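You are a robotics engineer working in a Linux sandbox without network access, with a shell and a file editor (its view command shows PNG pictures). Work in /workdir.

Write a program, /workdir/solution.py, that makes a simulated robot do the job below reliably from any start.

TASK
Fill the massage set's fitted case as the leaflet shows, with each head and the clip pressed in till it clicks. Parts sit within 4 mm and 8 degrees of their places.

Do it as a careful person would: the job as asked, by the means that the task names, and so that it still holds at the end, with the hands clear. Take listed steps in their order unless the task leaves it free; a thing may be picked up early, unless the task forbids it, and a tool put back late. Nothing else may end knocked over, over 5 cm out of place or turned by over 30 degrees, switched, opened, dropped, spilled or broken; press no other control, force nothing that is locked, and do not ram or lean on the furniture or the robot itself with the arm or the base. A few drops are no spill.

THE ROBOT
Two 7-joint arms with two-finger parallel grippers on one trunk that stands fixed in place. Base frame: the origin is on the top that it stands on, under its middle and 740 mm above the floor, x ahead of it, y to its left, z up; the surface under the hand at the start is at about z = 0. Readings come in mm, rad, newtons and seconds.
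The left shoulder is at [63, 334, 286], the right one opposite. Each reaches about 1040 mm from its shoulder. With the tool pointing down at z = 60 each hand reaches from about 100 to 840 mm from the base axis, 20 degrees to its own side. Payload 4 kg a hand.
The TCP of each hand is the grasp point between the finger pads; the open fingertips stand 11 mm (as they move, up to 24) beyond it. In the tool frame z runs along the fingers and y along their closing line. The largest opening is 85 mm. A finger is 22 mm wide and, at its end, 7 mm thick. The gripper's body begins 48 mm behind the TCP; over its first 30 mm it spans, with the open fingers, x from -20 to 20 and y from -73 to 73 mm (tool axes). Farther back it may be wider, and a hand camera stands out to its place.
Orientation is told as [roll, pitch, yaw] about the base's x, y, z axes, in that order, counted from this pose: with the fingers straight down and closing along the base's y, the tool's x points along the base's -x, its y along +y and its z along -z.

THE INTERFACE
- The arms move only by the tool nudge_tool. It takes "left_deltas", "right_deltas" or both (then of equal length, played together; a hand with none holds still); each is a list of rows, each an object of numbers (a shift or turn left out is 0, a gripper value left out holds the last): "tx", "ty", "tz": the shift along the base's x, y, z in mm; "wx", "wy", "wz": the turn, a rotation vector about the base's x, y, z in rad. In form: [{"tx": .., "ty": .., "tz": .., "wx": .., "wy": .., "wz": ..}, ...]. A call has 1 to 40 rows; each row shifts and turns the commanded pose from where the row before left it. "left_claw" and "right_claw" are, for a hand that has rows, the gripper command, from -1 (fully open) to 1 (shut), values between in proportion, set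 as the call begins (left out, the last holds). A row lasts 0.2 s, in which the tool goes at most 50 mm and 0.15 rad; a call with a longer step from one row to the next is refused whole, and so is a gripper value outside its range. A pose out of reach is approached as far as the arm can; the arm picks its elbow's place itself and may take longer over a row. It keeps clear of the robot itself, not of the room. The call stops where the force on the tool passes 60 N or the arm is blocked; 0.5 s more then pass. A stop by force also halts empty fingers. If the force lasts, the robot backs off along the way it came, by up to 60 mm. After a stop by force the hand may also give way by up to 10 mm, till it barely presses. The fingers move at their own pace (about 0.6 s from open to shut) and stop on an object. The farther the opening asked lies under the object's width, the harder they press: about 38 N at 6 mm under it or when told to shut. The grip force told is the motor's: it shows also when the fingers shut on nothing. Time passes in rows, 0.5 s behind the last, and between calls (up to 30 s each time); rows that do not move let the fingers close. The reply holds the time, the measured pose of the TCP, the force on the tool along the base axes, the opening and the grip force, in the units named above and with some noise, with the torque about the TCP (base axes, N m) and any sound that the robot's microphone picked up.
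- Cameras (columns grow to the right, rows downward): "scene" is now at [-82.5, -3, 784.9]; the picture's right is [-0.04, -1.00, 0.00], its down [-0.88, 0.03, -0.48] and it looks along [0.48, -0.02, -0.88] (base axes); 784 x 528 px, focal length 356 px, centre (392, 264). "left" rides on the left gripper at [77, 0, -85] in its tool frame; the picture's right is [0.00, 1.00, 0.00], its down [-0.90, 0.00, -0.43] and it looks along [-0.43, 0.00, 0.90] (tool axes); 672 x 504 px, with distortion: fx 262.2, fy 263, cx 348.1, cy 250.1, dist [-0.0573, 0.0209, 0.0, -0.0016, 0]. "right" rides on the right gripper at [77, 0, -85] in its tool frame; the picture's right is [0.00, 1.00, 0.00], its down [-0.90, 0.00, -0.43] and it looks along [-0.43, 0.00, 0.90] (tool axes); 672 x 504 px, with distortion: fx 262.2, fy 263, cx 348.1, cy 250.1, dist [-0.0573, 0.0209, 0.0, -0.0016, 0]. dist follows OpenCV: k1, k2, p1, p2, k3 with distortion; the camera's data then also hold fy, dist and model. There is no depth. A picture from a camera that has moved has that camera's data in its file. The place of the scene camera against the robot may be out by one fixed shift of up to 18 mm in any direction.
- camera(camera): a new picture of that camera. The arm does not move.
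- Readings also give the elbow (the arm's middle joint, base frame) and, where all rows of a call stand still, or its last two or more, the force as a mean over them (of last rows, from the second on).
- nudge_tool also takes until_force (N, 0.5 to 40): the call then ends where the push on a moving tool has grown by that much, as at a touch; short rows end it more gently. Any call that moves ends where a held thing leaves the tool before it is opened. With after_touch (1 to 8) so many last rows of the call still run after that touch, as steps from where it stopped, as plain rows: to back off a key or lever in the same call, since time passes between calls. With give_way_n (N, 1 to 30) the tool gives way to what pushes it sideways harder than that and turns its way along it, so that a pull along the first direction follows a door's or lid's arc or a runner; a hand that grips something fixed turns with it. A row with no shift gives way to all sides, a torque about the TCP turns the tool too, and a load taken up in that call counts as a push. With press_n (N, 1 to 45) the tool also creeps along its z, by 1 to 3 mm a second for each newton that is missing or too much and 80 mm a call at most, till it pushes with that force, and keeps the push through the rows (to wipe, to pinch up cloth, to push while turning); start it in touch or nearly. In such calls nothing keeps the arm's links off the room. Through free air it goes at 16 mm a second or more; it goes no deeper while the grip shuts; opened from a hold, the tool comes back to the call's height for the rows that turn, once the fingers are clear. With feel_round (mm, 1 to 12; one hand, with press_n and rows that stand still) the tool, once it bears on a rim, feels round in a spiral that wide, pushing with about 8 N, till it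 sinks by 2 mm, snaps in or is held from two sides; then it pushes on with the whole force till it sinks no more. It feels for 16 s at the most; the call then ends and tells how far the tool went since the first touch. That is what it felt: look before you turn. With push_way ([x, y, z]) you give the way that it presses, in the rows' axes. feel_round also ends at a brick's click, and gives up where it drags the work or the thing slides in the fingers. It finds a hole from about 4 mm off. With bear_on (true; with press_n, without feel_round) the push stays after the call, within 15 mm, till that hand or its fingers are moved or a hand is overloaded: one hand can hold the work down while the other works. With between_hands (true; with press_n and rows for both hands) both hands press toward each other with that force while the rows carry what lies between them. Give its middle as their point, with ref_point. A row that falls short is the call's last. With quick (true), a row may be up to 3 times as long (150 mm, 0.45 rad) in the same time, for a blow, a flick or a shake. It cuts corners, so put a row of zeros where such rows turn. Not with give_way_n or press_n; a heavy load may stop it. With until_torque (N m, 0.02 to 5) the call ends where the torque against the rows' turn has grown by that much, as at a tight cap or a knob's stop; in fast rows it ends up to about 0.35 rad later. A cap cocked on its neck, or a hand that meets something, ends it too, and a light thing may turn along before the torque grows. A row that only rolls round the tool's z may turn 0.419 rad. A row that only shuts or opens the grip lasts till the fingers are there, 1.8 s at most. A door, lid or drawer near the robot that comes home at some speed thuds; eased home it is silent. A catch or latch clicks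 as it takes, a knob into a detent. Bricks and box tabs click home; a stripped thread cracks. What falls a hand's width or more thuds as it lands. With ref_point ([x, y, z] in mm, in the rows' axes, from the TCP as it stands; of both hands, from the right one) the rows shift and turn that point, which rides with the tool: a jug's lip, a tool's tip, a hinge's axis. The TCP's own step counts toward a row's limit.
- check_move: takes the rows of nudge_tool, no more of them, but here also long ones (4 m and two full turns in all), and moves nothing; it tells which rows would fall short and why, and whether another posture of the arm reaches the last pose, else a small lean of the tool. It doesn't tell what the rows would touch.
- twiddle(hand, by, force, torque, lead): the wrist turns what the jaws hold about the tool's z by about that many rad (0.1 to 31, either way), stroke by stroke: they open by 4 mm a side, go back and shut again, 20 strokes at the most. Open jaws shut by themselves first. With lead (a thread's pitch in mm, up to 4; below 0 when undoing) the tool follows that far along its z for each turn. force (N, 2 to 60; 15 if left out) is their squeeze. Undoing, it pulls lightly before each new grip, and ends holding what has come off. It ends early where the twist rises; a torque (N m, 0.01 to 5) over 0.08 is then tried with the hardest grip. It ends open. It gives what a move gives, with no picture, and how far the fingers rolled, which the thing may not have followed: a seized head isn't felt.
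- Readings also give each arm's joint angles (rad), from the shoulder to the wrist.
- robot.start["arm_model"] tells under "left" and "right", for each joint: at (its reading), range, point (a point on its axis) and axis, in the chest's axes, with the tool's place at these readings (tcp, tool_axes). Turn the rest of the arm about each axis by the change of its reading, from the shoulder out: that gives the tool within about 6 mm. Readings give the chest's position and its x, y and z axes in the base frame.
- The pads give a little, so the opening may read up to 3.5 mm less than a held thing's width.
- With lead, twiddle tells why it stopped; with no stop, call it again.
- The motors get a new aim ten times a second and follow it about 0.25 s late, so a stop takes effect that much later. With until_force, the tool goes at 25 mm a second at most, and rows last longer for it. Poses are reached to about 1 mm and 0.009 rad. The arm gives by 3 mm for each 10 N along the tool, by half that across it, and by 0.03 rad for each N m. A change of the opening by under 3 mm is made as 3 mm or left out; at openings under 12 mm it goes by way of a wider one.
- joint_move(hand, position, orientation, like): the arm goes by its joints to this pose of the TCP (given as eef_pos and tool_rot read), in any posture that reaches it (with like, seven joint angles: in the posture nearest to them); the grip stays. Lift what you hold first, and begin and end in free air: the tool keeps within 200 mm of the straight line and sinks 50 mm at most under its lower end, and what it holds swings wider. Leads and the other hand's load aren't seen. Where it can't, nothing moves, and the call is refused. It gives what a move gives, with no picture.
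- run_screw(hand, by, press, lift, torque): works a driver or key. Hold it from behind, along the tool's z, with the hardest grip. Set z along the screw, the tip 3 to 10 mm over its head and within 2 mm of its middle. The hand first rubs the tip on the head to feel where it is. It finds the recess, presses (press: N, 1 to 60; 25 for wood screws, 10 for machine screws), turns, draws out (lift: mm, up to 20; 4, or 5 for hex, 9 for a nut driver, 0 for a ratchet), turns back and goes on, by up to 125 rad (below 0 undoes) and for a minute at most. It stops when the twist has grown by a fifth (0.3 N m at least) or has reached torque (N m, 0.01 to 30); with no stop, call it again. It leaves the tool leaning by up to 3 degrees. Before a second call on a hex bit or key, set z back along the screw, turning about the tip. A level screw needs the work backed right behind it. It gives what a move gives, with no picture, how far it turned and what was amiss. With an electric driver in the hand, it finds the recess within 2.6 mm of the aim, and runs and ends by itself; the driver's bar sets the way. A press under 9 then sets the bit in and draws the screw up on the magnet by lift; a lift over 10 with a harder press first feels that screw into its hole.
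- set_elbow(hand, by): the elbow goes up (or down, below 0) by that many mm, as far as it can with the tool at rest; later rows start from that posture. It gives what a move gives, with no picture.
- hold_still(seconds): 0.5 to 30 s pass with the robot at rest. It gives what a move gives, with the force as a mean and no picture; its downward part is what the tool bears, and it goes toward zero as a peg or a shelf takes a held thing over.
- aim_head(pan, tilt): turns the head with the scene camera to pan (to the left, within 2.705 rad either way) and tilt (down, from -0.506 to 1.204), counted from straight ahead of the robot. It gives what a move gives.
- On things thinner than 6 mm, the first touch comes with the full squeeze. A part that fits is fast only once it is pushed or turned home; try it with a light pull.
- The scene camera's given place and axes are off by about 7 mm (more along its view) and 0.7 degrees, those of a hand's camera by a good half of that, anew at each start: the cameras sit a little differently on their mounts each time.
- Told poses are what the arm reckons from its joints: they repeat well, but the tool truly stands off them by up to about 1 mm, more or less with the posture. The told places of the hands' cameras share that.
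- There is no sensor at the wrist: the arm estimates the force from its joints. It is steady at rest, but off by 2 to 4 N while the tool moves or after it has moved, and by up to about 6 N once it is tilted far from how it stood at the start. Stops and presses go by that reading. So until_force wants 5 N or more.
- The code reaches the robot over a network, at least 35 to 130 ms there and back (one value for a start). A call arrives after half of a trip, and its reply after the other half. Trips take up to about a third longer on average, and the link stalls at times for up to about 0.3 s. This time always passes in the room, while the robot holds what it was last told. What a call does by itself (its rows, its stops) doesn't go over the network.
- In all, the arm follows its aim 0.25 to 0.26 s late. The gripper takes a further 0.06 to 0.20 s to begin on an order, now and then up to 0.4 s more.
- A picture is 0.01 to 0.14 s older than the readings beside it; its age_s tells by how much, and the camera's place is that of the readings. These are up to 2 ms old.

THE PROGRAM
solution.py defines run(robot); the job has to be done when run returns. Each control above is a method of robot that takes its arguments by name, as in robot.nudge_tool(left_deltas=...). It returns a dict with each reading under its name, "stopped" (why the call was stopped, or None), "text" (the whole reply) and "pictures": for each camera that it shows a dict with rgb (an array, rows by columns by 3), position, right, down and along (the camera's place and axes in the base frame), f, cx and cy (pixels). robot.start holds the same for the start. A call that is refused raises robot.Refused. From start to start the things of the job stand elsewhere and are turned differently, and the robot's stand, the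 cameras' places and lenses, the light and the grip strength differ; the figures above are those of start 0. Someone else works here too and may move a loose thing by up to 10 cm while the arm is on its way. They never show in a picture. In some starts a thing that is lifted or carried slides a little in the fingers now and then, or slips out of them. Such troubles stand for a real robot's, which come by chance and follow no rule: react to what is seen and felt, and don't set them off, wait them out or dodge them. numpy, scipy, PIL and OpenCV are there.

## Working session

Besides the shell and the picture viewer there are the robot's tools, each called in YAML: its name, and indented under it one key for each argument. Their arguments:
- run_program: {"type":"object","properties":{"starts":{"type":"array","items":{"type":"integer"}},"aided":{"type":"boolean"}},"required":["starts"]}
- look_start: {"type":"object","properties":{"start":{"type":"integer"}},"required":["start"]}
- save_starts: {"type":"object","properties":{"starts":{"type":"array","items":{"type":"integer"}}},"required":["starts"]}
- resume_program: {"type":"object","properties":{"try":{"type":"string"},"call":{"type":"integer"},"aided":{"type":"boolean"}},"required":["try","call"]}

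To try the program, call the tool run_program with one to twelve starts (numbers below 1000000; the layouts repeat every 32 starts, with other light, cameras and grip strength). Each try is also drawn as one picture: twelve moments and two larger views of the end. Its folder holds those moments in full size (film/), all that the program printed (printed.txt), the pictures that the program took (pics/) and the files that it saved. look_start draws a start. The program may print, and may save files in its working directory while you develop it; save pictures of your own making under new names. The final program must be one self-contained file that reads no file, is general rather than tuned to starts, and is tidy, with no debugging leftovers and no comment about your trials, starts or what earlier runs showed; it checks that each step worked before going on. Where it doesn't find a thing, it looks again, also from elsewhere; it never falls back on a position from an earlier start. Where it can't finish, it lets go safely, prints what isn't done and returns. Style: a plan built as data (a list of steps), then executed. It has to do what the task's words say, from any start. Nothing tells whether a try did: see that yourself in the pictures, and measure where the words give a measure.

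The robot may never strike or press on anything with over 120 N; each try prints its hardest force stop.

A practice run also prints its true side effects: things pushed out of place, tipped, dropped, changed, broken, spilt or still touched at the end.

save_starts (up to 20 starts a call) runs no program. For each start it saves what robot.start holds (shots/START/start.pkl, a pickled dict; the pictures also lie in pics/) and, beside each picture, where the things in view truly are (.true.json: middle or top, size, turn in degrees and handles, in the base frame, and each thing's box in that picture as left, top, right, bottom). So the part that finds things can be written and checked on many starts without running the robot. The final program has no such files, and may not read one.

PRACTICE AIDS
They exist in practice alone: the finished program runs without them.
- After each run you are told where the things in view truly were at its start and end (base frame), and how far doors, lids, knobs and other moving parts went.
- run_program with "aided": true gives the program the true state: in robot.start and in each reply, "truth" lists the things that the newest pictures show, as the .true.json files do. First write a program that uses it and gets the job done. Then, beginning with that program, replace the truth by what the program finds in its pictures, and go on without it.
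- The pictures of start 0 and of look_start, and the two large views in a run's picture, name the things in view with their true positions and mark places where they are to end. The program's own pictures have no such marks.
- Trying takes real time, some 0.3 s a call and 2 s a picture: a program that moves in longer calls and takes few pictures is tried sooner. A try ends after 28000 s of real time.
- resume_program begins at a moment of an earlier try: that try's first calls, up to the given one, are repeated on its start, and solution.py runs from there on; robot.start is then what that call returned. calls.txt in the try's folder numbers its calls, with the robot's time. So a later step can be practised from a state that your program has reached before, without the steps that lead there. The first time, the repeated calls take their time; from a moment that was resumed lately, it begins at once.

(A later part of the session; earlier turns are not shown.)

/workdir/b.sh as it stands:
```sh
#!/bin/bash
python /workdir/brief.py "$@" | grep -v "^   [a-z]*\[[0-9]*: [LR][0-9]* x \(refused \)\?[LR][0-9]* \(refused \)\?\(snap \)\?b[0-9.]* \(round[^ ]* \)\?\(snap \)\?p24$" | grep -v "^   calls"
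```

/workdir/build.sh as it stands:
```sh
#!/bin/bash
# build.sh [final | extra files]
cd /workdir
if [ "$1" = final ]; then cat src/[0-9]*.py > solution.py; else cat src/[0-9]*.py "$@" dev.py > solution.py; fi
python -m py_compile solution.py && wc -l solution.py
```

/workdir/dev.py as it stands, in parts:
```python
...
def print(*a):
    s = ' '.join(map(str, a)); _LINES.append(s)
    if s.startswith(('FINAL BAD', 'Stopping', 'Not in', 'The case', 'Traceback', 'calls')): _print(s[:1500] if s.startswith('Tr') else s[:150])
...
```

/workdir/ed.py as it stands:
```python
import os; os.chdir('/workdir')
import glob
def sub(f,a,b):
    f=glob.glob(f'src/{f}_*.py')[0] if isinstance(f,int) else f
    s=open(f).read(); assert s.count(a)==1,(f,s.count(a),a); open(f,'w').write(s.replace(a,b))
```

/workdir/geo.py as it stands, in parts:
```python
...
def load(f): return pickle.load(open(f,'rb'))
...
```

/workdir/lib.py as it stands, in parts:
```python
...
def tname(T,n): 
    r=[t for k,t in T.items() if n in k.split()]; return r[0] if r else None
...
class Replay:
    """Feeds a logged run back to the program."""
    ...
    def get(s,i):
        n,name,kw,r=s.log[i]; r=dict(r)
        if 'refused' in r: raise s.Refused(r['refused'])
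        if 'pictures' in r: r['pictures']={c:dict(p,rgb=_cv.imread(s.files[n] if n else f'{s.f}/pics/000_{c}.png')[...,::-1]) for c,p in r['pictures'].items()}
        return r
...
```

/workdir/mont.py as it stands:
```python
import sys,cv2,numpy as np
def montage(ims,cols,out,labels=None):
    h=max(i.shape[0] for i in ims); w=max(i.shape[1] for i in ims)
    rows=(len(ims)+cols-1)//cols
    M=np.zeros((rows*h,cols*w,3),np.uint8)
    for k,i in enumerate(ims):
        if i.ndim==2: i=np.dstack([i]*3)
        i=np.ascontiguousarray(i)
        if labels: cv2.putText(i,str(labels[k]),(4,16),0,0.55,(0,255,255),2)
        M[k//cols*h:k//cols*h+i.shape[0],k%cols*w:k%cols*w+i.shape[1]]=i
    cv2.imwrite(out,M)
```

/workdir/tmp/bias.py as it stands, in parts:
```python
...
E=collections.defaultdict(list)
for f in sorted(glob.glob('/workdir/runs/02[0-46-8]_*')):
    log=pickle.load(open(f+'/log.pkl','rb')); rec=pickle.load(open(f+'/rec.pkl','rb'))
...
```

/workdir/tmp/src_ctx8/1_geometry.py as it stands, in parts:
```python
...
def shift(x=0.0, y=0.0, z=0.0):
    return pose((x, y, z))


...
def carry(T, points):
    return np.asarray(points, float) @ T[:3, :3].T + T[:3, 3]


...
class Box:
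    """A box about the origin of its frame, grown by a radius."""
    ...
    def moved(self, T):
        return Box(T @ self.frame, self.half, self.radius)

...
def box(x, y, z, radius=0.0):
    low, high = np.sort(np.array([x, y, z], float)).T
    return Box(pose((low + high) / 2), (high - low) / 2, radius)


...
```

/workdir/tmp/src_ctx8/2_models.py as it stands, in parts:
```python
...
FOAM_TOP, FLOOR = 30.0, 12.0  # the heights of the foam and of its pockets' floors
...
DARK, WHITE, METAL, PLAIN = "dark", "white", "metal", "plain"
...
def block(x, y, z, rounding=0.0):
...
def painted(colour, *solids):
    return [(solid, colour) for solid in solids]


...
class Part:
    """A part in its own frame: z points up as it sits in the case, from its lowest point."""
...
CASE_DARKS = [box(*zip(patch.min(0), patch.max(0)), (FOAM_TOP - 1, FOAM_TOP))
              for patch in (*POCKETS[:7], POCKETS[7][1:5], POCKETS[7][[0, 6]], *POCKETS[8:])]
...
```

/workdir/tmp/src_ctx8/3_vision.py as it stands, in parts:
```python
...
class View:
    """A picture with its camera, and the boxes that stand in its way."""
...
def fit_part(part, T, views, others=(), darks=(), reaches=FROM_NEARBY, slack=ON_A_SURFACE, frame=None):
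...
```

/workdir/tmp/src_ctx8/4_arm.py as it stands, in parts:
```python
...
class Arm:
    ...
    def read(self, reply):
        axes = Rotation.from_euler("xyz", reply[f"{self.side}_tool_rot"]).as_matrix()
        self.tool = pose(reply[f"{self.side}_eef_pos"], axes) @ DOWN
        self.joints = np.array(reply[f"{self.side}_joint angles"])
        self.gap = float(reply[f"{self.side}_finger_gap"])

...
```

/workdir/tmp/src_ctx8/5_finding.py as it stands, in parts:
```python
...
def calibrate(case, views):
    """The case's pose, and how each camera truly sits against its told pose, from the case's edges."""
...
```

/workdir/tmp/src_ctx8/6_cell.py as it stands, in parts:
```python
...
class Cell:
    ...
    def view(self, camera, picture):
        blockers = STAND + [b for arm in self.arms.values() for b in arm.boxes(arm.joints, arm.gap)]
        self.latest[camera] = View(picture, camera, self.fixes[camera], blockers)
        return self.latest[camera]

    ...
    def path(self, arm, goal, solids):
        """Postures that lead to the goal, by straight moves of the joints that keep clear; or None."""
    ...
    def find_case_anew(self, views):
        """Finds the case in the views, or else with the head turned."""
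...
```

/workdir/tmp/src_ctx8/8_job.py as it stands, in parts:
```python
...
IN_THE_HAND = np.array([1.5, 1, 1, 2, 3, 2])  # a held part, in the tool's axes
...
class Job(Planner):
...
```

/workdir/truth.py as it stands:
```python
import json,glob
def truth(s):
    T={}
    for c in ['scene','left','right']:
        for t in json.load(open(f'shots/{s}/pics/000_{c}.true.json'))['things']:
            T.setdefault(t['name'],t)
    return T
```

```bash
cd /workdir && python - <<'E'
from ed import sub
sub(2,"FOAM_TOP, FLOOR = 30.0, 12.0  # the heights of the foam and of its pockets' floors","RIM, FOAM_TOP, FLOOR = 30.0, 28.0, 12.0  # the heights of the case's rim, its foam and its pockets' floors")
sub(2,"CASE_BOX = box((-190, 190), (-115, 115), (0, FOAM_TOP))","CASE_BOX = box((-190, 190), (-115, 115), (0, RIM))")
sub(2,"(-115, 115), (0, FOAM_TOP)) for s","(-115, 115), (0, RIM)) for s")
sub(2,"(s * 111, s * 115), (0, FOAM_TOP)) for s","(s * 111, s * 115), (0, RIM)) for s")
sub(8,"shift(z=FOAM_TOP + 4 - FLOOR)","shift(z=FOAM_TOP + 5 - FLOOR)")
E
cat > tmp/batt.py <<'E'
import sys; sys.path.insert(0,'/workdir')
from lib import *
import collections,os
if not os.path.exists('/workdir/tmp/batt.pkl'):
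  D=[]
  for f in sorted(glob.glob('/workdir/runs/02[4678]_*')):
    R=Replay(f.split('/')[-1]); rec=pickle.load(open(f+'/rec.pkl','rb')); j=Job(R)
    want=collections.defaultdict(list)
    for r in rec: want[r[0]].append(r)
    end=min(n for n,k,_,r in R.log if k in('nudge_tool','check_move')); S=[]; cal=False; seen=set()
    for i,(n,nm,kw,r) in enumerate(R.log):
        if 'refused' in r: continue
        if 'left_eef_pos' in r:
            for arm in j.arms.values(): arm.read(r)
        if not r.get('pictures'): continue
        if n<end-3:
            for cam,p in R.get(i)['pictures'].items(): S.append(j.view(cam,p))
            continue
        if not cal:
            cal=True; j.case=j.find_case_anew([v for v in S if v.camera=='scene'])[0]
            j.case,_=calibrate(j.case,S[:3]); j.case,_=calibrate(j.case,S); j.case,fx=calibrate(j.case,S); j.fixes.update(fx)
        for _,kind,name,T,eye in want[n]:
            if name!='battery': continue
            side=kw['camera']; tl=j.arms[side].tool; key=kind+(' near' if tl[2,3]<80 else ' far')
            if key in seen: continue
            seen.add(key); v=j.view(side,R.get(i)['pictures'][side]); t=tname({t['name']:t for t in r['truth']},name)
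            D.append((key,R.get(i)['pictures'][side],side,j.fixes[side],[(b.frame,b.half,b.radius) for b in v.blockers],T,tl,j.case,t))
  pickle.dump(D,open('/workdir/tmp/batt.pkl','wb'))
D=pickle.load(open('/workdir/tmp/batt.pkl','rb')); V=[View(d[1],d[2],d[3],[Box(*b) for b in d[4]]) for d in D]
for w,l,h,r in eval(sys.argv[1]):
    p=Part(painted(DARK,block((-w/2,w/2),(-l/2,l/2),(17.5-h/2,17.5+h/2),r)),np.eye(4),2,[]); E=collections.defaultdict(list)
    for (key,_,_,_,_,T,tl,case,t),v in zip(D,V):
        c=np.array(t['centre'])-(0,0,0.5*key.startswith('refit'))
        g=fit_part(p,T,[v]) if key.startswith('refit') else fit_part(p,T,[v],darks=[b.moved(case) for b in CASE_DARKS],slack=IN_THE_HAND*[2,2,2,1,1,1],frame=tl@shift(z=10))
        E[key].append(np.r_[(carry(g.pose,p.middle)-c)@tl[:3,:3],g.share])
    print(w,l,h,r,*[f'{k} {np.mean(v,0)} sd {np.std(v,0)[0]:.2f} |' for k,v in sorted(E.items())])
E
python tmp/batt.py "[(35,92,35,4),(35,92,35,5),(35,92,35,6),(35,92,35,3),(34.5,91.5,34.5,4),(34,91,34,4),(35,91,35,4),(34,92,35,4)]"
```

```text
35 92 35 4 load far [-1.22  0.39  1.28  0.9 ] sd 0.68 | refit far [-5.7  -7.37 -7.42  0.91] sd 25.88 | refit near [-0.22  0.16  0.26  0.88] sd 0.77 |
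35 92 35 5 load far [-0.85  0.34  0.89  0.96] sd 0.67 | refit far [-5.82 -7.36 -7.44  0.91] sd 25.86 | refit near [-0.34  0.17  0.24  0.89] sd 0.72 |
35 92 35 6 load far [-0.47  0.27  0.46  0.98] sd 0.67 | refit far [-5.96 -7.36 -7.45  0.91] sd 25.82 | refit near [-0.48  0.17  0.21  0.88] sd 0.69 |
35 92 35 3 load far [-1.54  0.42  1.72  0.87] sd 0.70 | refit far [-5.57 -7.39 -7.39  0.89] sd 25.87 | refit near [-0.08  0.16  0.28  0.84] sd 0.82 |
34.5 91.5 34.5 4 load far [-0.97  0.33  0.69  0.93] sd 0.68 | refit far [-5.65 -7.34 -7.45  0.92] sd 25.90 | refit near [-0.32  0.17  0.24  0.92] sd 0.68 |
34 91 34 4 load far [-0.7   0.27  0.08  0.95] sd 0.66 | refit far [-5.59 -7.31 -7.49  0.92] sd 25.91 | refit near [-0.32  0.19  0.21  0.93] sd 0.67 |
35 91 35 4 load far [-0.9   0.41  1.23  0.91] sd 0.69 | refit far [-5.9  -7.39 -7.43  0.92] sd 25.86 | refit near [-0.12  0.16  0.25  0.82] sd 0.91 |
34 92 35 4 load far [-0.98  0.29  0.32  0.92] sd 0.68 | refit far [-5.36 -7.3  -7.46  0.92] sd 25.95 | refit near [-0.15  0.2   0.24  0.91] sd 0.67 |
```

```bash
cd /workdir && sed -i 's/{np.mean(v,0)} sd {np.std(v,0)\[0\]:.2f}/{np.mean([u for u in v if abs(u[0])+abs(u[1])<9],0)} sd {np.std([u for u in v if abs(u[0])+abs(u[1])<9],0)[0]:.2f}/' tmp/batt.py && python tmp/batt.py "[(35,92,35,4),(35,92,35,6),(35,92,35,7),(34.5,91.5,34.5,6),(34.5,91.5,34.5,5),(34.5,92,35,6),(34.5,91.5,35,6),(34.5,91,35,6)]"
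```

```text
35 92 35 4 load far [-1.22  0.39  1.28  0.9 ] sd 0.68 | refit far [-0.05  0.06  0.24  0.92] sd 0.68 | refit near [-0.22  0.16  0.26  0.88] sd 0.77 |
35 92 35 6 load far [-0.47  0.27  0.46  0.98] sd 0.67 | refit far [-0.32  0.06  0.2   0.92] sd 0.72 | refit near [-0.48  0.17  0.21  0.88] sd 0.69 |
35 92 35 7 load far [-0.15  0.27 -0.05  0.99] sd 0.66 | refit far [-0.49  0.06  0.19  0.92] sd 0.77 | refit near [-0.61  0.17  0.19  0.89] sd 0.68 |
34.5 91.5 34.5 6 load far [-0.27  0.25 -0.22  0.99] sd 0.66 | refit far [-0.26  0.08  0.17  0.93] sd 0.66 | refit near [-0.49  0.18  0.19  0.93] sd 0.64 |
34.5 91.5 34.5 5 load far [-0.6   0.27  0.28  0.98] sd 0.66 | refit far [-0.12  0.08  0.19  0.94] sd 0.64 | refit near [-0.39  0.17  0.21  0.93] sd 0.67 |
34.5 92 35 6 load far [-0.4   0.24 -0.04  0.99] sd 0.66 | refit far [-0.11  0.09  0.18  0.94] sd 0.59 | refit near [-0.36  0.19  0.2   0.94] sd 0.62 |
34.5 91.5 35 6 load far [-0.24  0.25 -0.09  0.99] sd 0.66 | refit far [-0.17  0.08  0.17  0.94] sd 0.65 | refit near [-0.36  0.18  0.19  0.93] sd 0.63 |
34.5 91 35 6 load far [-0.08  0.26 -0.14  0.99] sd 0.66 | refit far [-0.27  0.07  0.17  0.93] sd 0.74 | refit near [-0.36  0.17  0.18  0.91] sd 0.66 |
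```

```bash
cd /workdir && python - <<'E'
from ed import sub
sub(2,"block((-17.5, 17.5), (-46, 46), (0, 35), 4)","block((-17.25, 17.25), (-46, 46), (0, 35), 6)")
E
./build.sh
```

```text
2094 solution.py
```

run_program:
  starts: [55,96,97,98,99,100]
  aided: true

```text
start 55: the program ran to its end; ended at 933 s after 492 calls; force stops 0; side effects: none; picture: runs/031_start55/film.png
truly, at the start (base frame, mm): fitted case middle [375.0, 94.0, 15.0], turned -91.0 degrees; display massage gun middle [309.0, 512.0, 24.0], turned 40.0 degrees; battery pack middle [540.0, 384.0, 18.0], turned 65.0 degrees; charger middle [394.0, -344.0, 32.0], turned 130.0 degrees; oil bottle middle [261.0, -397.0, 38.0], turned 12.0 degrees; ball head middle [522.0, -354.0, 16.0], turned -47.0 degrees; flat head middle [201.0, -83.0, 15.0], turned -42.0 degrees; bullet head middle [427.0, -207.0, 12.0], turned 164.0 degrees; fork head middle [546.0, -215.0, 10.0], turned 145.0 degrees; cushion head middle [312.0, -180.0, 18.0], turned -54.0 degrees; wedge head middle [238.0, -162.0, 11.0], turned 159.0 degrees; dome head middle [238.0, -287.0, 14.0], turned 32.0 degrees; holding clip middle [181.0, 299.0, 10.0], turned 13.0 degrees; leaflet middle [617.0, 75.0, 133.0], turned -92.0 degrees; bulb cage middle [365.0, -475.0, 38.0], turned -90.0 degrees; bulb cage middle [365.0, -565.0, 38.0], turned -90.0 degrees
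truly, at the end (base frame, mm): fitted case middle [375.0, 94.0, 15.0], turned -91.0 degrees; display massage gun middle [349.0, 176.0, 36.0], turned -91.0 degrees; battery pack middle [325.0, 54.0, 30.0], turned 89.0 degrees; charger middle [295.0, -29.0, 44.0], turned -91.0 degrees; oil bottle middle [368.0, -30.0, 50.0], turned -35.0 degrees; ball head middle [460.0, 246.0, 45.0], turned -90.0 degrees; flat head middle [459.0, 195.0, 38.0], turned 179.0 degrees; bullet head middle [458.0, 144.0, 46.0], turned 177.0 degrees; fork head middle [457.0, 93.0, 45.0], turned 89.0 degrees; cushion head middle [456.0, 42.0, 41.0], turned 178.0 degrees; wedge head middle [455.0, -9.0, 45.0], turned 89.0 degrees; dome head middle [454.0, -60.0, 38.0], turned -180.0 degrees; holding clip middle [332.0, 207.0, 39.0], turned 89.0 degrees; bulb cage middle [365.0, -475.0, 38.0], turned -90.0 degrees; bulb cage middle [365.0, -565.0, 38.0], turned -90.0 degrees; leaflet middle [617.0, 75.0, 133.0], turned -92.0 degrees
The case is filled.
calls 492 clock 932.7 real 564 cpu 118

start 96: the program ran to its end; ended at 1029 s after 528 calls; force stops 0; side effects: none; picture: runs/031_start96/film.png
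truly, at the start (base frame, mm): fitted case middle [253.0, -145.0, 15.0], turned 0.0 degrees; display massage gun middle [359.0, 132.0, 24.0], turned 154.0 degrees; battery pack middle [428.0, 350.0, 18.0], turned 61.0 degrees; charger middle [513.0, -627.0, 32.0], turned 15.0 degrees; oil bottle middle [435.0, -418.0, 38.0], turned 86.0 degrees; ball head middle [275.0, -430.0, 16.0], turned -76.0 degrees; bullet head middle [280.0, -329.0, 12.0], turned 60.0 degrees; fork head middle [499.0, -255.0, 10.0], turned 146.0 degrees; cushion head middle [611.0, -424.0, 18.0], turned 84.0 degrees; wedge head middle [463.0, -348.0, 11.0], turned 76.0 degrees; dome head middle [358.0, -320.0, 14.0], turned 77.0 degrees; holding clip middle [207.0, 159.0, 10.0], turned 92.0 degrees; leaflet middle [629.0, -140.0, 133.0], turned -93.0 degrees; bulb cage middle [365.0, -675.0, 38.0], turned -90.0 degrees; bulb cage middle [365.0, -765.0, 38.0], turned -90.0 degrees; bulb cage middle [465.0, -820.0, 38.0], turned -90.0 degrees
truly, at the end (base frame, mm): fitted case middle [253.0, -145.0, 15.0], turned 0.0 degrees; display massage gun middle [174.0, -173.0, 36.0], turned 2.0 degrees; battery pack middle [294.0, -195.0, 30.0], turned -179.0 degrees; charger middle [379.0, -222.0, 44.0], turned 1.0 degrees; oil bottle middle [377.0, -150.0, 50.0], turned 140.0 degrees; ball head middle [99.0, -64.0, 45.0], turned 49.0 degrees; flat head middle [150.0, -64.0, 38.0], turned -87.0 degrees; bullet head middle [202.0, -63.0, 46.0], turned -79.0 degrees; fork head middle [252.0, -63.0, 45.0], turned 1.0 degrees; cushion head middle [303.0, -63.0, 41.0], turned 180.0 degrees; wedge head middle [354.0, -62.0, 45.0], turned 0.0 degrees; dome head middle [405.0, -62.0, 38.0], turned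 102.0 degrees; holding clip middle [141.0, -191.0, 39.0], turned 0.0 degrees; leaflet middle [629.0, -140.0, 133.0], turned -93.0 degrees
The case is filled.
calls 528 clock 1028.8 real 607 cpu 115

start 97: the program ran to its end; ended at 913 s after 509 calls; force stops 0; side effects: none; picture: runs/031_start97/film.png
truly, at the start (base frame, mm): fitted case middle [370.0, 70.0, 15.0], turned -90.0 degrees; display massage gun middle [566.0, 426.0, 24.0], turned 125.0 degrees; battery pack middle [347.0, 408.0, 18.0], turned 177.0 degrees; charger middle [195.0, -405.0, 32.0], turned -170.0 degrees; oil bottle middle [587.0, -310.0, 38.0], turned -146.0 degrees; ball head middle [427.0, -271.0, 16.0], turned -74.0 degrees; flat head middle [286.0, -222.0, 15.0], turned -42.0 degrees; bullet head middle [463.0, -180.0, 12.0], turned -36.0 degrees; fork head middle [323.0, -397.0, 10.0], turned -124.0 degrees; cushion head middle [500.0, -352.0, 18.0], turned -54.0 degrees; wedge head middle [98.0, -146.0, 11.0], turned 48.0 degrees; dome head middle [156.0, -4.0, 14.0], turned -116.0 degrees; holding clip middle [115.0, 160.0, 10.0], turned -109.0 degrees; leaflet middle [649.0, 18.0, 133.0], turned -90.0 degrees; bulb cage middle [365.0, -475.0, 38.0], turned -90.0 degrees; bulb cage middle [465.0, -620.0, 38.0], turned -90.0 degrees
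truly, at the end (base frame, mm): fitted case middle [370.0, 70.0, 15.0], turned -90.0 degrees; display massage gun middle [342.0, 150.0, 36.0], turned -91.0 degrees; battery pack middle [322.0, 29.0, 30.0], turned 90.0 degrees; charger middle [291.0, -56.0, 44.0], turned -90.0 degrees; oil bottle middle [364.0, -54.0, 50.0], turned -92.0 degrees; ball head middle [452.0, 223.0, 45.0], turned 131.0 degrees; flat head middle [452.0, 172.0, 38.0], turned -117.0 degrees; bullet head middle [452.0, 120.0, 46.0], turned -180.0 degrees; fork head middle [452.0, 70.0, 45.0], turned 90.0 degrees; cushion head middle [452.0, 19.0, 41.0], turned 179.0 degrees; wedge head middle [452.0, -33.0, 45.0], turned 90.0 degrees; dome head middle [452.0, -83.0, 38.0], turned 178.0 degrees; holding clip middle [325.0, 182.0, 39.0], turned -90.0 degrees; leaflet middle [649.0, 18.0, 133.0], turned -90.0 degrees
The case is filled.
calls 509 clock 913.2 real 571 cpu 126

start 98: the program ran to its end; ended at 1051 s after 547 calls; force stops 0; side effects: none; picture: runs/031_start98/film.png
truly, at the start (base frame, mm): fitted case middle [346.0, 140.0, 15.0], turned -90.0 degrees; display massage gun middle [236.0, 477.0, 24.0], turned 166.0 degrees; battery pack middle [394.0, 444.0, 18.0], turned 85.0 degrees; charger middle [348.0, -231.0, 32.0], turned 161.0 degrees; oil bottle middle [170.0, -349.0, 38.0], turned -13.0 degrees; ball head middle [403.0, -348.0, 16.0], turned -118.0 degrees; flat head middle [123.0, -76.0, 15.0], turned -53.0 degrees; bullet head middle [548.0, -201.0, 12.0], turned -7.0 degrees; fork head middle [453.0, -199.0, 10.0], turned -147.0 degrees; cushion head middle [52.0, -125.0, 18.0], turned 98.0 degrees; wedge head middle [186.0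, -203.0, 11.0], turned 122.0 degrees; dome head middle [156.0, 8.0, 14.0], turned -110.0 degrees; holding clip middle [32.0, 187.0, 10.0], turned 161.0 degrees; leaflet middle [581.0, 78.0, 133.0], turned -92.0 degrees; bulb cage middle [315.0, -425.0, 38.0], turned -90.0 degrees; bulb cage middle [315.0, -515.0, 38.0], turned -90.0 degrees
truly, at the end (base frame, mm): fitted case middle [346.0, 141.0, 15.0], turned -90.0 degrees; display massage gun middle [319.0, 222.0, 36.0], turned -91.0 degrees; battery pack middle [297.0, 99.0, 30.0], turned 90.0 degrees; charger middle [269.0, 15.0, 44.0], turned 90.0 degrees; oil bottle middle [343.0, 15.0, 50.0], turned -23.0 degrees; ball head middle [428.0, 294.0, 45.0], turned -134.0 degrees; flat head middle [429.0, 243.0, 38.0], turned 179.0 degrees; bullet head middle [429.0, 191.0, 46.0], turned 0.0 degrees; fork head middle [429.0, 140.0, 45.0], turned 90.0 degrees; cushion head middle [428.0, 90.0, 41.0], turned -169.0 degrees; wedge head middle [428.0, 39.0, 45.0], turned 90.0 degrees; dome head middle [428.0, -12.0, 38.0], turned 173.0 degrees; holding clip middle [302.0, 253.0, 39.0], turned 90.0 degrees; bulb cage middle [315.0, -425.0, 38.0], turned -90.0 degrees; bulb cage middle [315.0, -515.0, 38.0], turned -90.0 degrees; bulb cage middle [415.0, -570.0, 38.0], turned -90.0 degrees
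The case is filled.
calls 547 clock 1050.5 real 645 cpu 147

start 99: the program ran to its end; ended at 853 s after 463 calls; force stops 0; side effects: none; picture: runs/031_start99/film.png
truly, at the start (base frame, mm): fitted case middle [382.0, 188.0, 15.0], turned -95.0 degrees; display massage gun middle [239.0, 510.0, 24.0], turned 30.0 degrees; battery pack middle [487.0, 612.0, 18.0], turned -55.0 degrees; charger middle [103.0, -249.0, 32.0], turned 73.0 degrees; oil bottle middle [308.0, -198.0, 38.0], turned -51.0 degrees; ball head middle [299.0, -77.0, 16.0], turned 140.0 degrees; flat head middle [212.0, 173.0, 15.0], turned 83.0 degrees; bullet head middle [205.0, -239.0, 12.0], turned 20.0 degrees; fork head middle [475.0, -158.0, 10.0], turned -114.0 degrees; cushion head middle [577.0, -177.0, 18.0], turned -7.0 degrees; wedge head middle [612.0, -255.0, 11.0], turned 151.0 degrees; dome head middle [324.0, -269.0, 14.0], turned -160.0 degrees; holding clip middle [425.0, 435.0, 10.0], turned -6.0 degrees; leaflet middle [640.0, 173.0, 133.0], turned -92.0 degrees; bulb cage middle [365.0, -375.0, 38.0], turned -90.0 degrees
truly, at the end (base frame, mm): fitted case middle [381.0, 188.0, 15.0], turned -95.0 degrees; display massage gun middle [360.0, 270.0, 36.0], turned -94.0 degrees; battery pack middle [328.0, 150.0, 30.0], turned -95.0 degrees; charger middle [293.0, 68.0, 44.0], turned -95.0 degrees; oil bottle middle [366.0, 64.0, 50.0], turned -11.0 degrees; ball head middle [476.0, 334.0, 45.0], turned -95.0 degrees; flat head middle [471.0, 282.0, 38.0], turned 171.0 degrees; bullet head middle [468.0, 232.0, 46.0], turned 174.0 degrees; fork head middle [463.0, 181.0, 45.0], turned 85.0 degrees; cushion head middle [459.0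, 130.0, 41.0], turned 175.0 degrees; wedge head middle [455.0, 79.0, 45.0], turned 86.0 degrees; dome head middle [451.0, 28.0, 38.0], turned 172.0 degrees; holding clip middle [346.0, 303.0, 39.0], turned 85.0 degrees; bulb cage middle [365.0, -375.0, 38.0], turned -90.0 degrees; leaflet middle [640.0, 173.0, 133.0], turned -92.0 degrees; bulb cage middle [365.0, -465.0, 38.0], turned -90.0 degrees
The case is filled.
calls 463 clock 853.2 real 536 cpu 108

start 100: the program ran to its end; ended at 860 s after 474 calls; force stops 0; side effects: none; picture: runs/031_start100/film.png
truly, at the start (base frame, mm): fitted case middle [389.0, 209.0, 15.0], turned -90.0 degrees; display massage gun middle [153.0, 612.0, 24.0], turned 133.0 degrees; battery pack middle [470.0, 505.0, 18.0], turned 19.0 degrees; charger middle [427.0, -120.0, 32.0], turned 3.0 degrees; oil bottle middle [672.0, -167.0, 38.0], turned -164.0 degrees; ball head middle [276.0, -139.0, 16.0], turned 101.0 degrees; flat head middle [585.0, -82.0, 15.0], turned -155.0 degrees; bullet head middle [352.0, -66.0, 12.0], turned -2.0 degrees; fork head middle [207.0, 48.0, 10.0], turned -30.0 degrees; cushion head middle [519.0, -248.0, 18.0], turned 152.0 degrees; wedge head middle [133.0, -45.0, 11.0], turned -135.0 degrees; dome head middle [267.0, -57.0, 14.0], turned 103.0 degrees; holding clip middle [164.0, 263.0, 10.0], turned -76.0 degrees; leaflet middle [633.0, 222.0, 133.0], turned -88.0 degrees; bulb cage middle [365.0, -375.0, 38.0], turned -90.0 degrees; pink shade middle [265.0, -375.0, 9.0], turned -90.0 degrees
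truly, at the end (base frame, mm): fitted case middle [389.0, 209.0, 15.0], turned -90.0 degrees; display massage gun middle [360.0, 287.0, 36.0], turned -89.0 degrees; battery pack middle [340.0, 168.0, 30.0], turned -90.0 degrees; charger middle [312.0, 84.0, 44.0], turned 90.0 degrees; oil bottle middle [383.0, 83.0, 50.0], turned -152.0 degrees; ball head middle [471.0, 362.0, 45.0], turned -90.0 degrees; flat head middle [471.0, 310.0, 38.0], turned 175.0 degrees; bullet head middle [471.0, 259.0, 46.0], turned 179.0 degrees; fork head middle [471.0, 209.0, 45.0], turned 90.0 degrees; cushion head middle [471.0, 157.0, 41.0], turned -180.0 degrees; wedge head middle [471.0, 107.0, 45.0], turned 90.0 degrees; dome head middle [471.0, 56.0, 38.0], turned 178.0 degrees; holding clip middle [344.0, 321.0, 39.0], turned 90.0 degrees; leaflet middle [633.0, 222.0, 133.0], turned -88.0 degrees
The case is filled.
calls 474 clock 859.5 real 538 cpu 112
```

```bash
cd /workdir && ./b.sh 031; sed -i "s#glob.glob('/workdir/runs/02\[0-46-8\]_\*')#glob.glob('/workdir/runs/'+sys.argv[1]+'_*')#" tmp/bias.py; python tmp/bias.py 031 | head -12; grep -h FINAL runs/031*/dbg.txt
```

```text
031_start100 stock []
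   fork[217: R0 <the fork is not where it was> FIND[224 found [ 0.4 -0.2 -0.8] tilt94 z-3.0 R2 x L0 b16.1 snap p24
   FINAL OK worst 2.9 unseen 0
031_start55 stock []
   wedge[297: L8 <the wedge is not where it was> FIND[306 found [0.1 0.2 0.6] tilt90 z0.0 L0 x R1 b16.8 snap p24
   FINAL OK worst 1.0 unseen 0
031_start96 stock []
   gun[34: L0 <the left hand was stopped: stopped in row 3 (left hand): the held thing left the> <the gun slipped out of the fingers> FIND[45 found [ 1.2 -0.7 -1.6] tilt0 z0.0 L1 L0 thud <the left arm did not get through: stopped (left hand): the held thing left the t> <the gun slipped out of the fingers> FIND[66 found [ 0.3 -1.  -1.9] tilt0 z0.0 L0 L1 b15.7 round[-2.4,1.3,-4.5] Lt h-0.5 Lt h-0.5 Lt h-0.5
   battery[428: L0 L0 b28.2 round[0.2,-3.6,-5.3] <the battery stays on the rim> L1 b14.4 Lt h-0.3 Lt h-0.3
   FINAL OK worst 1.7 unseen 0
031_start97 stock []
   clip[73: R0 x L0 <the left arm did not get through: stopped (left hand): the held thing left the t> <the clip slipped out of the fingers> FIND[99 found [ 0.7 -0.7 -0.8] tilt90 z0.0 R1 x L1 b13.5 snap p24
   flat[183: L1 x thud <the left arm did not get through: stopped (left hand): the held thing left the t> <the flat slipped out of the fingers> FIND[195 found [0.8 0.3 0.4] tilt0 z0.0 L0 L0 b16.5 snap p24
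   bullet[230: R8 x x L1 b15.7 snap p24
   battery[419: L0 L0 h23.5 <the battery slipped out over its pocket> Rt h0.2 Rt h0.1
   charger[449: L8 <there is no free way for the left arm> R23 R23 b27.5 round[-1.5,-1.6,-14.3] Rt h0.0
   FINAL OK worst 1.5 unseen 0
031_start98 stock []
   clip[76: R0 <the clip is not where it was> FIND[85 found [-0.4 -0.7  2.2] tilt90 z0.0 R8 x L2 b12.1 snap p24
   bullet[208: R15 x L0 b29.4 round[1.2,6.1,-7.9] <the bullet stays on the rim> L1 b15.3 snap p24
   bottle[471: L15 L15 thud <the left arm did not get through: stopped (left hand): the held thing left the t> <the bottle slipped out of the fingers> FIND[481 found [-0.2 -0.3 -1.2] tilt0 z0.0 L8 L7 b12.2 Lt h-0.8 <The case is filled.>
   FINAL OK worst 2.3 unseen 0
031_start99 stock []
   FINAL OK worst 2.4 unseen 0
gun 6 part [-0.41  0.08  0.31] case [ 0.39  0.66 -0.46] rel [-0.8  -0.58  0.76] sd [0.91 0.31 1.03] rim 0.0
clip 6 part [-0.07  0.79  1.18] case [ 0.06  0.63 -0.49] rel [-0.13  0.15  1.67] sd [0.72 0.34 0.61] rim 0.0
ball 6 part [-0.37 -0.07  0.16] case [-0.3   0.38 -0.06] rel [-0.07 -0.45  0.22] sd [0.53 0.44 0.57] rim 0.33
flat 6 part [-0.23  0.33 -0.05] case [-0.04  0.49 -0.22] rel [-0.19 -0.16  0.17] sd [0.46 0.29 0.39] rim 0.0
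bullet 6 part [-0.53  0.52 -0.33] case [ 0.02  0.36 -0.27] rel [-0.55  0.16 -0.06] sd [0.97 0.4  0.72] rim 0.17
fork 6 part [-0.38  0.09  0.07] case [-0.01  0.2  -0.14] rel [-0.36 -0.12  0.2 ] sd [0.56 0.55 0.7 ] rim 0.0
cushion 6 part [-0.57  0.06  0.58] case [ 0.03  0.14 -0.18] rel [-0.6  -0.08  0.76] sd [0.42 0.05 0.51] rim 0.5
wedge 6 part [-0.3   0.09  0.34] case [-0.09  0.35 -0.23] rel [-0.21 -0.26  0.57] sd [0.65 0.43 0.29] rim 0.0
dome 6 part [-0.23  0.14  0.51] case [-0.1   0.44 -0.07] rel [-0.13 -0.31  0.57] sd [0.54 0.46 0.58] rim 0.0
battery 5 part [ 0.23  0.03 -0.34] case [ 0.11  0.12 -0.33] rel [ 0.12 -0.09 -0.01] sd [0.75 0.4  1.24] rim 0.4
charger 6 part [ 0.09  0.49 -0.23] case [ 0.18  0.35 -0.32] rel [-0.09  0.14  0.1 ] sd [0.62 0.5  0.49] rim 0.17
bottle 6 part [-0.31  0.53 -0.25] case [ 0.21  0.8  -0.47] rel [-0.52 -0.27  0.22] sd [0.49 0.81 0.54] rim 0.17
FINAL OK gun 2.9/0/1 clip 0.1/0/0 ball 0.0/1/0 flat 1.0/1/0 bullet 1.0/1/0 fork 0.0/0/0 cushion 1.0/1/0 wedge 0.0/0/0 dome 0.5/1/0 battery 0.5/0/0 charger 1.0/0/0 bottle 1.5/0/0
FINAL OK gun 1.0/0/0 clip 0.1/0/0 ball 0.6/0/0 flat 0.5/1/0 bullet 0.5/1/0 fork 0.4/1/0 cushion 0.4/1/0 wedge 0.5/1/0 dome 0.7/1/0 battery 0.6/0/0 charger 0.6/0/0 bottle 1.0/0/0
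FINAL OK gun 1.7/0/2 clip 1.0/0/0 ball 1.4/1/0 flat 1.4/1/0 bullet 0.0/1/0 fork 1.0/0/1 cushion 1.0/1/0 wedge 1.4/1/0 dome 1.5/0/0 battery 1.1/0/1 charger 1.4/0/1 bottle 1.1/0/0
FINAL OK gun 0.7/0/1 clip 0.1/0/0 ball 0.0/0/0 flat 0.0/1/0 bullet 1.0/2/0 fork 0.0/0/0 cushion 0.0/0/0 wedge 1.0/1/0 dome 0.5/1/0 battery 1.1/0/0 charger 1.4/0/0 bottle 1.5/0/0
FINAL OK gun 1.0/0/1 clip 1.0/0/0 ball 0.0/0/0 flat 1.0/1/0 bullet 1.4/1/0 fork 1.4/0/0 cushion 0.0/0/0 wedge 0.0/0/0 dome 0.5/0/0 battery 1.1/0/0 charger 1.4/0/0 bottle 2.3/0/0
FINAL OK gun 0.8/0/1 clip 0.6/0/0 ball 0.7/1/0 flat 0.7/1/0 bullet 0.9/1/0 fork 0.3/1/0 cushion 0.8/1/0 wedge 1.2/1/1 dome 1.8/1/0 battery 1.6/0/0 charger 2.4/0/0 bottle 1.0/0/0
```

```bash
cd /workdir && awk '/===== gun/,/SEAT gun/' runs/031_start96/dbg.txt | cut -c1-220; awk '/===== battery/,/SEAT battery/' runs/031_start96/dbg.txt | cut -c1-220;  awk '/===== bullet/,/SEAT bullet/' runs/031_start98/dbg.txt | cut -c1-220; for r in 020 021 022 023 024 026 027 028; do python brief.py $r | grep -E "slipped" | awk '{print $1}' | cut -d[ -f1; done | sort | uniq -c
```

```text
[34 85s] ===== gun
[34 85s] stroke left gun at [386. 112.  42.] lean 0 w 38 cost 0.8
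[37 120s]  refit (0.76 n231 0.4/0.0) [ 1.   0.1 -0.2]
[40 125s]  refit (0.65 n120 0.4/0.2) [ 0.7  0.3 -0.2]
   TEXT 43 nudge_tool ['stopped in row 3 (left hand): the held thing left the tool; the commanded pose is now the measured one']
gun: the left hand was stopped: stopped in row 3 (left hand): the held thing left the tool; the commanded pose is now the measured one
gun: the gun slipped out of the fingers
[45 132s] FIND AGAIN gun
[56 148s]  found [ 1.2 -0.7 -1.6] {'name': 'display massage gun', 'centre': [380.0, 125.0, 24.0], 'size': [155.0, 144.0, 48.0], 'yaw': 166.0, 'tilt': 0, 'foot_top_z': [0.0, 48.0]}
[56 148s] stroke left gun at [367.  79.  40.] lean 1 w 48 cost 0.7
[59 159s]  refit (0.91 n304 0.5/0.1) [ 0.7 -0.5 -1.6]
[62 164s]  refit (0.73 n255 1.1/0.1) [-0.3 -0.1 -1.6]
[65 169s] stroke left gun at [ 174. -127.   53.] lean 0 w 48 cost 0.7
   TEXT 66 joint_move ['heard: thud', 'stopped (left hand): the held thing left the tool; the commanded pose is now the measured one']
gun: the left arm did not get through: stopped (left hand): the held thing left the tool; the commanded pose is now the measured one
gun: the gun slipped out of the fingers
[66 172s] FIND AGAIN gun
[77 188s]  found [ 0.3 -1.  -1.9] {'name': 'display massage gun', 'centre': [355.0, 69.0, 24.0], 'size': [155.0, 144.0, 48.0], 'yaw': 151.0, 'tilt': 0, 'foot_top_z': [0.0, 48.0]}
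[77 188s] stroke left gun at [330.  27.  39.] lean 0 w 48 cost 1.0
[80 206s]  refit (0.91 n301 0.6/0.1) [ 0.1 -0.4 -1.9]
[83 211s]  refit (0.79 n265 0.9/0.2) [-0.7 -0.  -1.9]
[86 216s] stroke left gun at [ 175. -127.   52.] lean 1 w 48 cost 0.7
[88 223s]  load 1 (0.22 n52 0.0/0.0) (0.87 n201 2.1/1.2) [-2.2 -0.3 -1.1 -1.2  0.2 -0.1] err [ 2.1 -0.4 -1.6] tilt 1/0 gap 48.0
[94 231s]  feel {'force': 10, 'step': 3} miss [ 2.37  0.18 16.6 ] F [ 2.2  0.3 -1.8] gap 48.0 True bottom 15.7
   TEXT 95 nudge_tool ['the left tool went since the first touch: [-2.4, 1.3, -4.5]']
[99 254s] stroke left gun at [ 112. -127.   84.] lean 0 w 0 cost 0.0
[103 261s]  feel {} miss [ 0.22  0.28 14.5 ] F [0.1 0.5 2.4] gap 0.0 True None
[105 263s] stroke left gun at [ 217. -126.   84.] lean 0 w 0 cost 0.1
[108 268s]  feel {} miss [-0.17  0.1  14.5 ] F [ 0.5 -0.5  1.7] gap 0.0 True None
[110 270s] stroke left gun at [ 141. -241.   84.] lean 0 w 0 cost 2.6
[110 270s] park right
[114 286s]  feel {} miss [ 0.27 -0.15 14.5 ] F [0.8 0.2 1.4] gap 0.0 True None
[116 288s]  SEAT gun
[428 858s] ===== battery
[428 858s] stroke left battery at [429. 350.  43.] lean 0 w 35 cost 1.6
[431 866s]  refit (0.90 n129 0.4/0.0) [ 0.9  0.1 -0.6]
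[434 871s]  refit (0.95 n143 0.4/0.2) [ 0.6  0.1 -0.6]
[437 876s] stroke left battery at [ 295. -194.   54.] lean 0 w 35 cost 0.2
[439 879s]  load 1 (0.43 n29 0.0/0.0) (0.99 n66 2.0/1.4) [ 0.9 -0.6  0.8  0.2  1.4  0. ] err [ 0.9 -1.7  3.1] tilt 1/0 gap 34.8
[445 886s]  feel {'force': 10, 'step': 3} miss [-0.04 -0.37 28.18] F [-0.1 -0.4 -0.4] gap 34.8 True bottom 28.2
   TEXT 446 nudge_tool ['the left tool went since the first touch: [0.2, -3.6, -5.3]', 'stopped in row 2 (left hand): it sank and bears again, or is held from two sides; the commanded pose is now the measured one']
battery: the battery stays on the rim
[448 895s] stroke left battery at [ 295. -196.   55.] lean 1 w 35 cost 0.9
[450 905s]  load 1 (0.25 n23 0.0/0.0) (1.00 n91 3.0/4.2) [-0.3  1.   0.2 -0.1 -4.2  0. ] err [0.9 1.5 2. ] tilt 4/5 gap 34.8
[456 914s]  feel {'force': 10, 'step': 3} miss [-0.4  -0.51 14.73] F [ 0.7 -0.5  0.8] gap 34.8 True bottom 14.4
[459 918s] stroke left battery at [ 295. -228.   71.] lean 0 w 0 cost 0.5
[463 929s]  feel {} miss [-0.13  0.16 14.7 ] F [ 0.8 -0.2  2.4] gap 0.0 True None
[465 931s] stroke left battery at [ 294. -162.   71.] lean 0 w 0 cost 0.1
[468 936s]  feel {} miss [ 0.23 -0.44 14.7 ] F [ 0.6 -1.3  2.6] gap 0.0 True None
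[470 938s]  SEAT battery
[208 444s] ===== bullet
[208 444s] stroke right bullet at [ 571. -209.   31.] lean 15 w 20 cost 5.0
[212 452s]  refit (1.00 n95 0.7/0.1) [-1.3 -0.6  0. ]
[215 457s]  refit (0.92 n135 0.2/0.0) [-1.1 -0.6  0. ]
[218 461s] handover [370. -31. 158.] [-44.   0.  21.  58.  76.  58.]
[224 475s]  load 2 (0.34 n42 0.0/0.0) (0.95 n147 1.6/0.5) [-0.8  0.3  1.3  0.  -0.5  0.1] err [-0.4  1.5  0.8] tilt 44/45 gap 19.5
[233 484s]  load 2 (0.87 n151 0.0/0.0) (0.97 n171 0.2/0.2) [ 0.  -0.1  0.1  0.2  0.1  0. ] err [-0.5  1.6  0.4] tilt 45/45 gap 23.9
[233 484s] stroke left bullet at [428. 191.  66.] lean 0 w 24 cost 1.6
[235 490s]  load 1 (0.81 n79 0.0/0.0) (0.97 n92 0.5/0.5) [-0.6  0.3 -0.1 -0.2  0.5  0. ] err [0.7 1.2 0.9] tilt 0/1 gap 23.9
[243 497s]  feel {'force': 10, 'step': 3} miss [ 0.46 -0.24 29.42] F [-0.3 -1.1  2.9] gap 23.9 True bottom 29.4
   TEXT 244 nudge_tool ['the left tool went since the first touch: [1.2, 6.1, -7.9]', 'stopped in row 2 (left hand): it sank and bears again, or is held from two sides; the commanded pose is now the measured one']
bullet: the bullet stays on the rim
[246 511s] stroke left bullet at [428. 190.  66.] lean 1 w 24 cost 2.1
[248 521s]  load 1 (0.34 n33 0.0/0.0) (0.99 n86 2.9/4.9) [ 0.9 -0.   0.4  0.7 -4.9 -0. ] err [0.  0.  0.6] tilt 5/6 gap 23.9
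[254 528s]  feel {'force': 10, 'step': 3} miss [-0.27 -0.29 15.39] F [-1.4 -1.3  1.2] gap 23.9 True bottom 15.3
   TEXT 255 nudge_tool ['heard: snap']
[255 531s]  feel {'force': 24, 'step': 2} miss [ 5.14 -2.27 27.14] F [-1.6 -0.9  2.7] gap 23.9 True bottom 12.7
[259 536s]  SEAT bullet
      2 ball
      2 bottle
      1 bullet
      1 charger
      3 clip
      2 cushion
      2 dome
      3 flat
      2 fork
      3 wedge
```

```bash
cd /workdir && python - <<'E'
import pickle,glob,numpy as np
log=pickle.load(open('runs/031_start96/log.pkl','rb'))
for n,a,k,r in log:
    if (40<=n<=44 or 62<=n<=67 or 83<=n<=88) and 'left_eef_pos' in r: print(n,a,r['clock'],r['left_eef_pos'],r['left_tool_rot'],r['left_finger_gap'],r['left_grasp_force'],r['left_force'],r['left_moment'],r.get('heard'))
print()
for f in sorted(glob.glob('runs/02[4678]_*')+glob.glob('runs/031_*')):
    log=pickle.load(open(f+'/log.pkl','rb')); L=[r for n,a,k,r in log if 'left_eef_pos' in r]
    i=next(i for i,r in enumerate(L) if r['left_grasp_force']>10 or r['right_grasp_force']>10); s='left' if L[i]['left_grasp_force']>10 else 'right'
    print(f[5:],s,[(r[s+'_finger_gap'],r[s+'_grasp_force']) for r in L[i:i+4]],L[i+2][s+'_force'],L[i+2][s+'_moment'],'slips',open(f+'/dbg.txt').read().count('slipped out'))
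E
```

```text
41 nudge_tool 127.3 [386.2, 112.0, 42.2] [-0.003, 0.002, -2.012] 38.0 29.8 [0.8, 0.3, 1.9] [-0.16, 0.13, 0.07] None
42 nudge_tool 128.8 [386.4, 111.6, 67.0] [0.002, 0.003, -2.014] 38.0 30.5 [1.0, -0.6, -4.9] [0.07, -0.08, -0.17] None
43 nudge_tool 130.1 [385.7, 111.5, 142.2] [0.0, 0.002, -2.014] 0.0 17.8 [0.8, -0.8, 0.8] [0.24, -0.03, -0.15] None
44 nudge_tool 130.9 [385.8, 111.5, 142.2] [-0.002, 0.002, -2.014] 0.0 18.2 [0.8, -0.9, 0.8] [0.25, -0.04, -0.15] None
63 nudge_tool 166.4 [367.7, 78.5, 40.6] [0.012, 0.0, 2.915] 48.0 29.2 [0.7, 0.1, 2.2] [-0.07, -0.29, 0.06] None
64 nudge_tool 167.8 [366.9, 78.8, 64.6] [0.016, -0.002, 2.915] 48.0 30.2 [0.2, -0.1, -6.3] [-0.02, 0.0, -0.2] None
65 nudge_tool 169.1 [367.7, 79.9, 139.3] [0.016, -0.002, 2.915] 48.0 29.8 [1.4, -1.4, -3.3] [0.14, 0.22, -0.19] None
66 joint_move 171.9 [348.6, 38.1, 143.3] [0.007, 0.007, 2.412] 0.0 23.9 [1.5, -1.1, 1.2] [0.18, 0.16, -0.06] thud
67 hold_still 174.0 [348.4, 38.4, 143.1] [0.007, 0.007, 2.414] 0.0 24.4 [1.4, -1.1, 1.3] [0.19, 0.15, -0.07] None
84 nudge_tool 213.2 [329.7, 27.7, 38.5] [0.006, -0.002, 2.65] 48.0 29.8 [-0.7, -0.6, 0.4] [-0.05, -0.38, -0.06] None
85 nudge_tool 214.6 [330.1, 27.7, 63.7] [0.002, 0.0, 2.649] 48.0 29.5 [0.5, -0.1, -4.1] [-0.11, 0.11, -0.19] None
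86 nudge_tool 216.0 [330.0, 27.9, 138.9] [0.002, -0.002, 2.648] 48.0 29.5 [0.8, -0.2, -5.2] [-0.16, 0.2, -0.2] None
87 joint_move 223.2 [175.4, -126.3, 147.7] [0.002, 0.007, 0.01] 48.0 29.3 [1.3, -0.8, -5.1] [0.36, 0.07, -0.13] None

024_start46 left [(37.8, 30.2), (37.8, 30.7), (37.8, 29.9), (37.8, 30.6)] [-1.1, -0.2, -5.7] [-0.03, 0.01, -0.03] slips 1
024_start49 left [(48.0, 36.1), (48.0, 36.5), (48.0, 36.2), (48.0, 35.9)] [0.2, 1.3, -6.1] [0.14, 0.06, 0.15] slips 2
024_start51 left [(47.9, 34.1), (47.9, 33.6), (47.9, 33.9), (47.9, 33.7)] [0.8, 0.9, -4.6] [-0.2, 0.2, 0.1] slips 0
024_start53 left [(48.0, 36.6), (48.0, 37.0), (48.0, 36.9), (48.0, 36.6)] [-0.5, 0.4, -7.2] [-0.05, 0.01, 0.03] slips 0
024_start66 left [(48.0, 37.8), (48.0, 37.7), (48.0, 37.8), (48.0, 37.5)] [-3.5, 2.0, -8.1] [-0.23, -0.26, 0.13] slips 0
024_start72 left [(38.0, 35.3), (38.0, 35.8), (38.0, 35.9), (38.0, 36.0)] [-0.3, 0.9, -4.9] [-0.08, -0.18, 0.26] slips 0
026_start64 left [(38.0, 33.1), (38.0, 32.6), (38.0, 32.6), (38.0, 32.7)] [-0.4, -0.4, -5.0] [0.1, -0.18, -0.09] slips 0
026_start68 left [(38.1, 44.2), (38.1, 44.6), (38.1, 43.6), (38.1, 43.5)] [2.1, -1.0, -6.7] [0.14, 0.31, -0.12] slips 0
026_start69 right [(47.9, 35.3), (47.9, 35.2), (47.9, 36.1), (47.9, 35.3)] [-0.9, -0.6, -3.7] [-0.02, -0.13, -0.04] slips 0
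026_start71 right [(38.1, 42.4), (38.1, 42.7), (38.1, 42.8), (38.1, 42.4)] [0.4, 1.2, -3.2] [-0.19, 0.16, -0.08] slips 0
026_start73 left [(48.0, 39.5), (48.0, 38.8), (48.0, 39.4), (48.0, 39.2)] [1.1, -1.8, -3.9] [0.12, 0.12, -0.02] slips 0
026_start74 left [(38.1, 35.9), (38.1, 36.7), (38.1, 36.1), (38.1, 36.3)] [-0.2, 0.1, -5.1] [0.25, 0.04, -0.13] slips 0
027_start76 left [(38.0, 33.6), (38.0, 33.5), (38.0, 33.9), (38.0, 33.4)] [-0.7, 0.9, -5.3] [-0.28, -0.3, -0.12] slips 0
027_start77 left [(37.9, 31.1), (37.9, 31.5), (37.9, 31.9), (37.9, 31.8)] [-0.3, -0.8, -5.8] [0.17, -0.07, -0.03] slips 1
027_start78 left [(38.1, 42.6), (38.1, 42.4), (38.1, 43.0), (38.1, 41.9)] [0.2, -0.3, -5.7] [0.25, 0.08, 0.06] slips 3
027_start79 left [(37.8, 32.4), (37.8, 32.7), (37.8, 33.1), (37.8, 32.5)] [0.0, -1.0, -3.7] [0.07, -0.05, -0.07] slips 1
027_start80 left [(38.1, 29.8), (38.1, 29.5), (38.1, 29.9), (38.1, 30.3)] [0.1, 0.9, -7.0] [-0.06, -0.23, -0.08] slips 0
027_start81 left [(48.0, 29.9), (48.0, 29.6), (48.0, 30.0), (48.0, 30.2)] [-2.2, -0.5, -6.0] [0.34, -0.1, 0.01] slips 0
028_start77 right [(48.0, 31.5), (48.0, 31.4), (48.0, 31.4), (48.0, 31.9)] [-2.0, -2.7, -6.3] [0.2, -0.24, 0.16] slips 0
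028_start82 left [(38.1, 41.5), (38.1, 41.7), (38.1, 41.5), (38.1, 41.2)] [-0.3, 0.5, -5.5] [-0.03, -0.04, -0.18] slips 0
028_start83 left [(48.0, 36.6), (48.0, 36.0), (48.0, 37.1), (48.0, 36.4)] [-0.8, -0.5, -5.0] [0.19, -0.17, 0.08] slips 0
028_start84 right [(47.9, 39.5), (47.9, 39.2), (47.9, 39.3), (47.9, 39.5)] [0.8, 0.2, -5.1] [-0.34, 0.19, -0.08] slips 0
028_start85 left [(48.0, 36.0), (48.0, 35.6), (48.0, 35.6), (48.0, 35.6)] [0.7, 0.2, -5.2] [0.02, 0.12, -0.03] slips 0
031_start100 left [(48.0, 44.0), (48.0, 43.6), (48.0, 43.6), (48.0, 43.2)] [-0.5, -0.7, -4.4] [0.15, 0.02, 0.13] slips 0
031_start55 left [(38.0, 31.1), (38.0, 30.7), (38.0, 31.0), (38.0, 30.3)] [-0.1, -1.1, -5.5] [0.14, 0.01, -0.02] slips 0
031_start96 left [(38.0, 29.8), (38.0, 30.5), (0.0, 17.8), (0.0, 18.2)] [0.8, -0.8, 0.8] [0.24, -0.03, -0.15] slips 2
031_start97 left [(38.0, 40.5), (38.0, 40.3), (38.0, 41.0), (38.0, 40.6)] [-0.2, -0.5, -5.0] [0.07, -0.18, -0.07] slips 3
031_start98 left [(48.1, 39.7), (48.1, 39.4), (48.1, 39.5), (48.1, 39.6)] [-2.5, 0.2, -5.0] [0.0, -0.18, -0.04] slips 1
031_start99 left [(47.9, 30.1), (47.9, 30.1), (47.9, 29.5), (47.9, 30.1)] [0.5, -0.7, -6.3] [0.36, 0.18, -0.16] slips 0
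```

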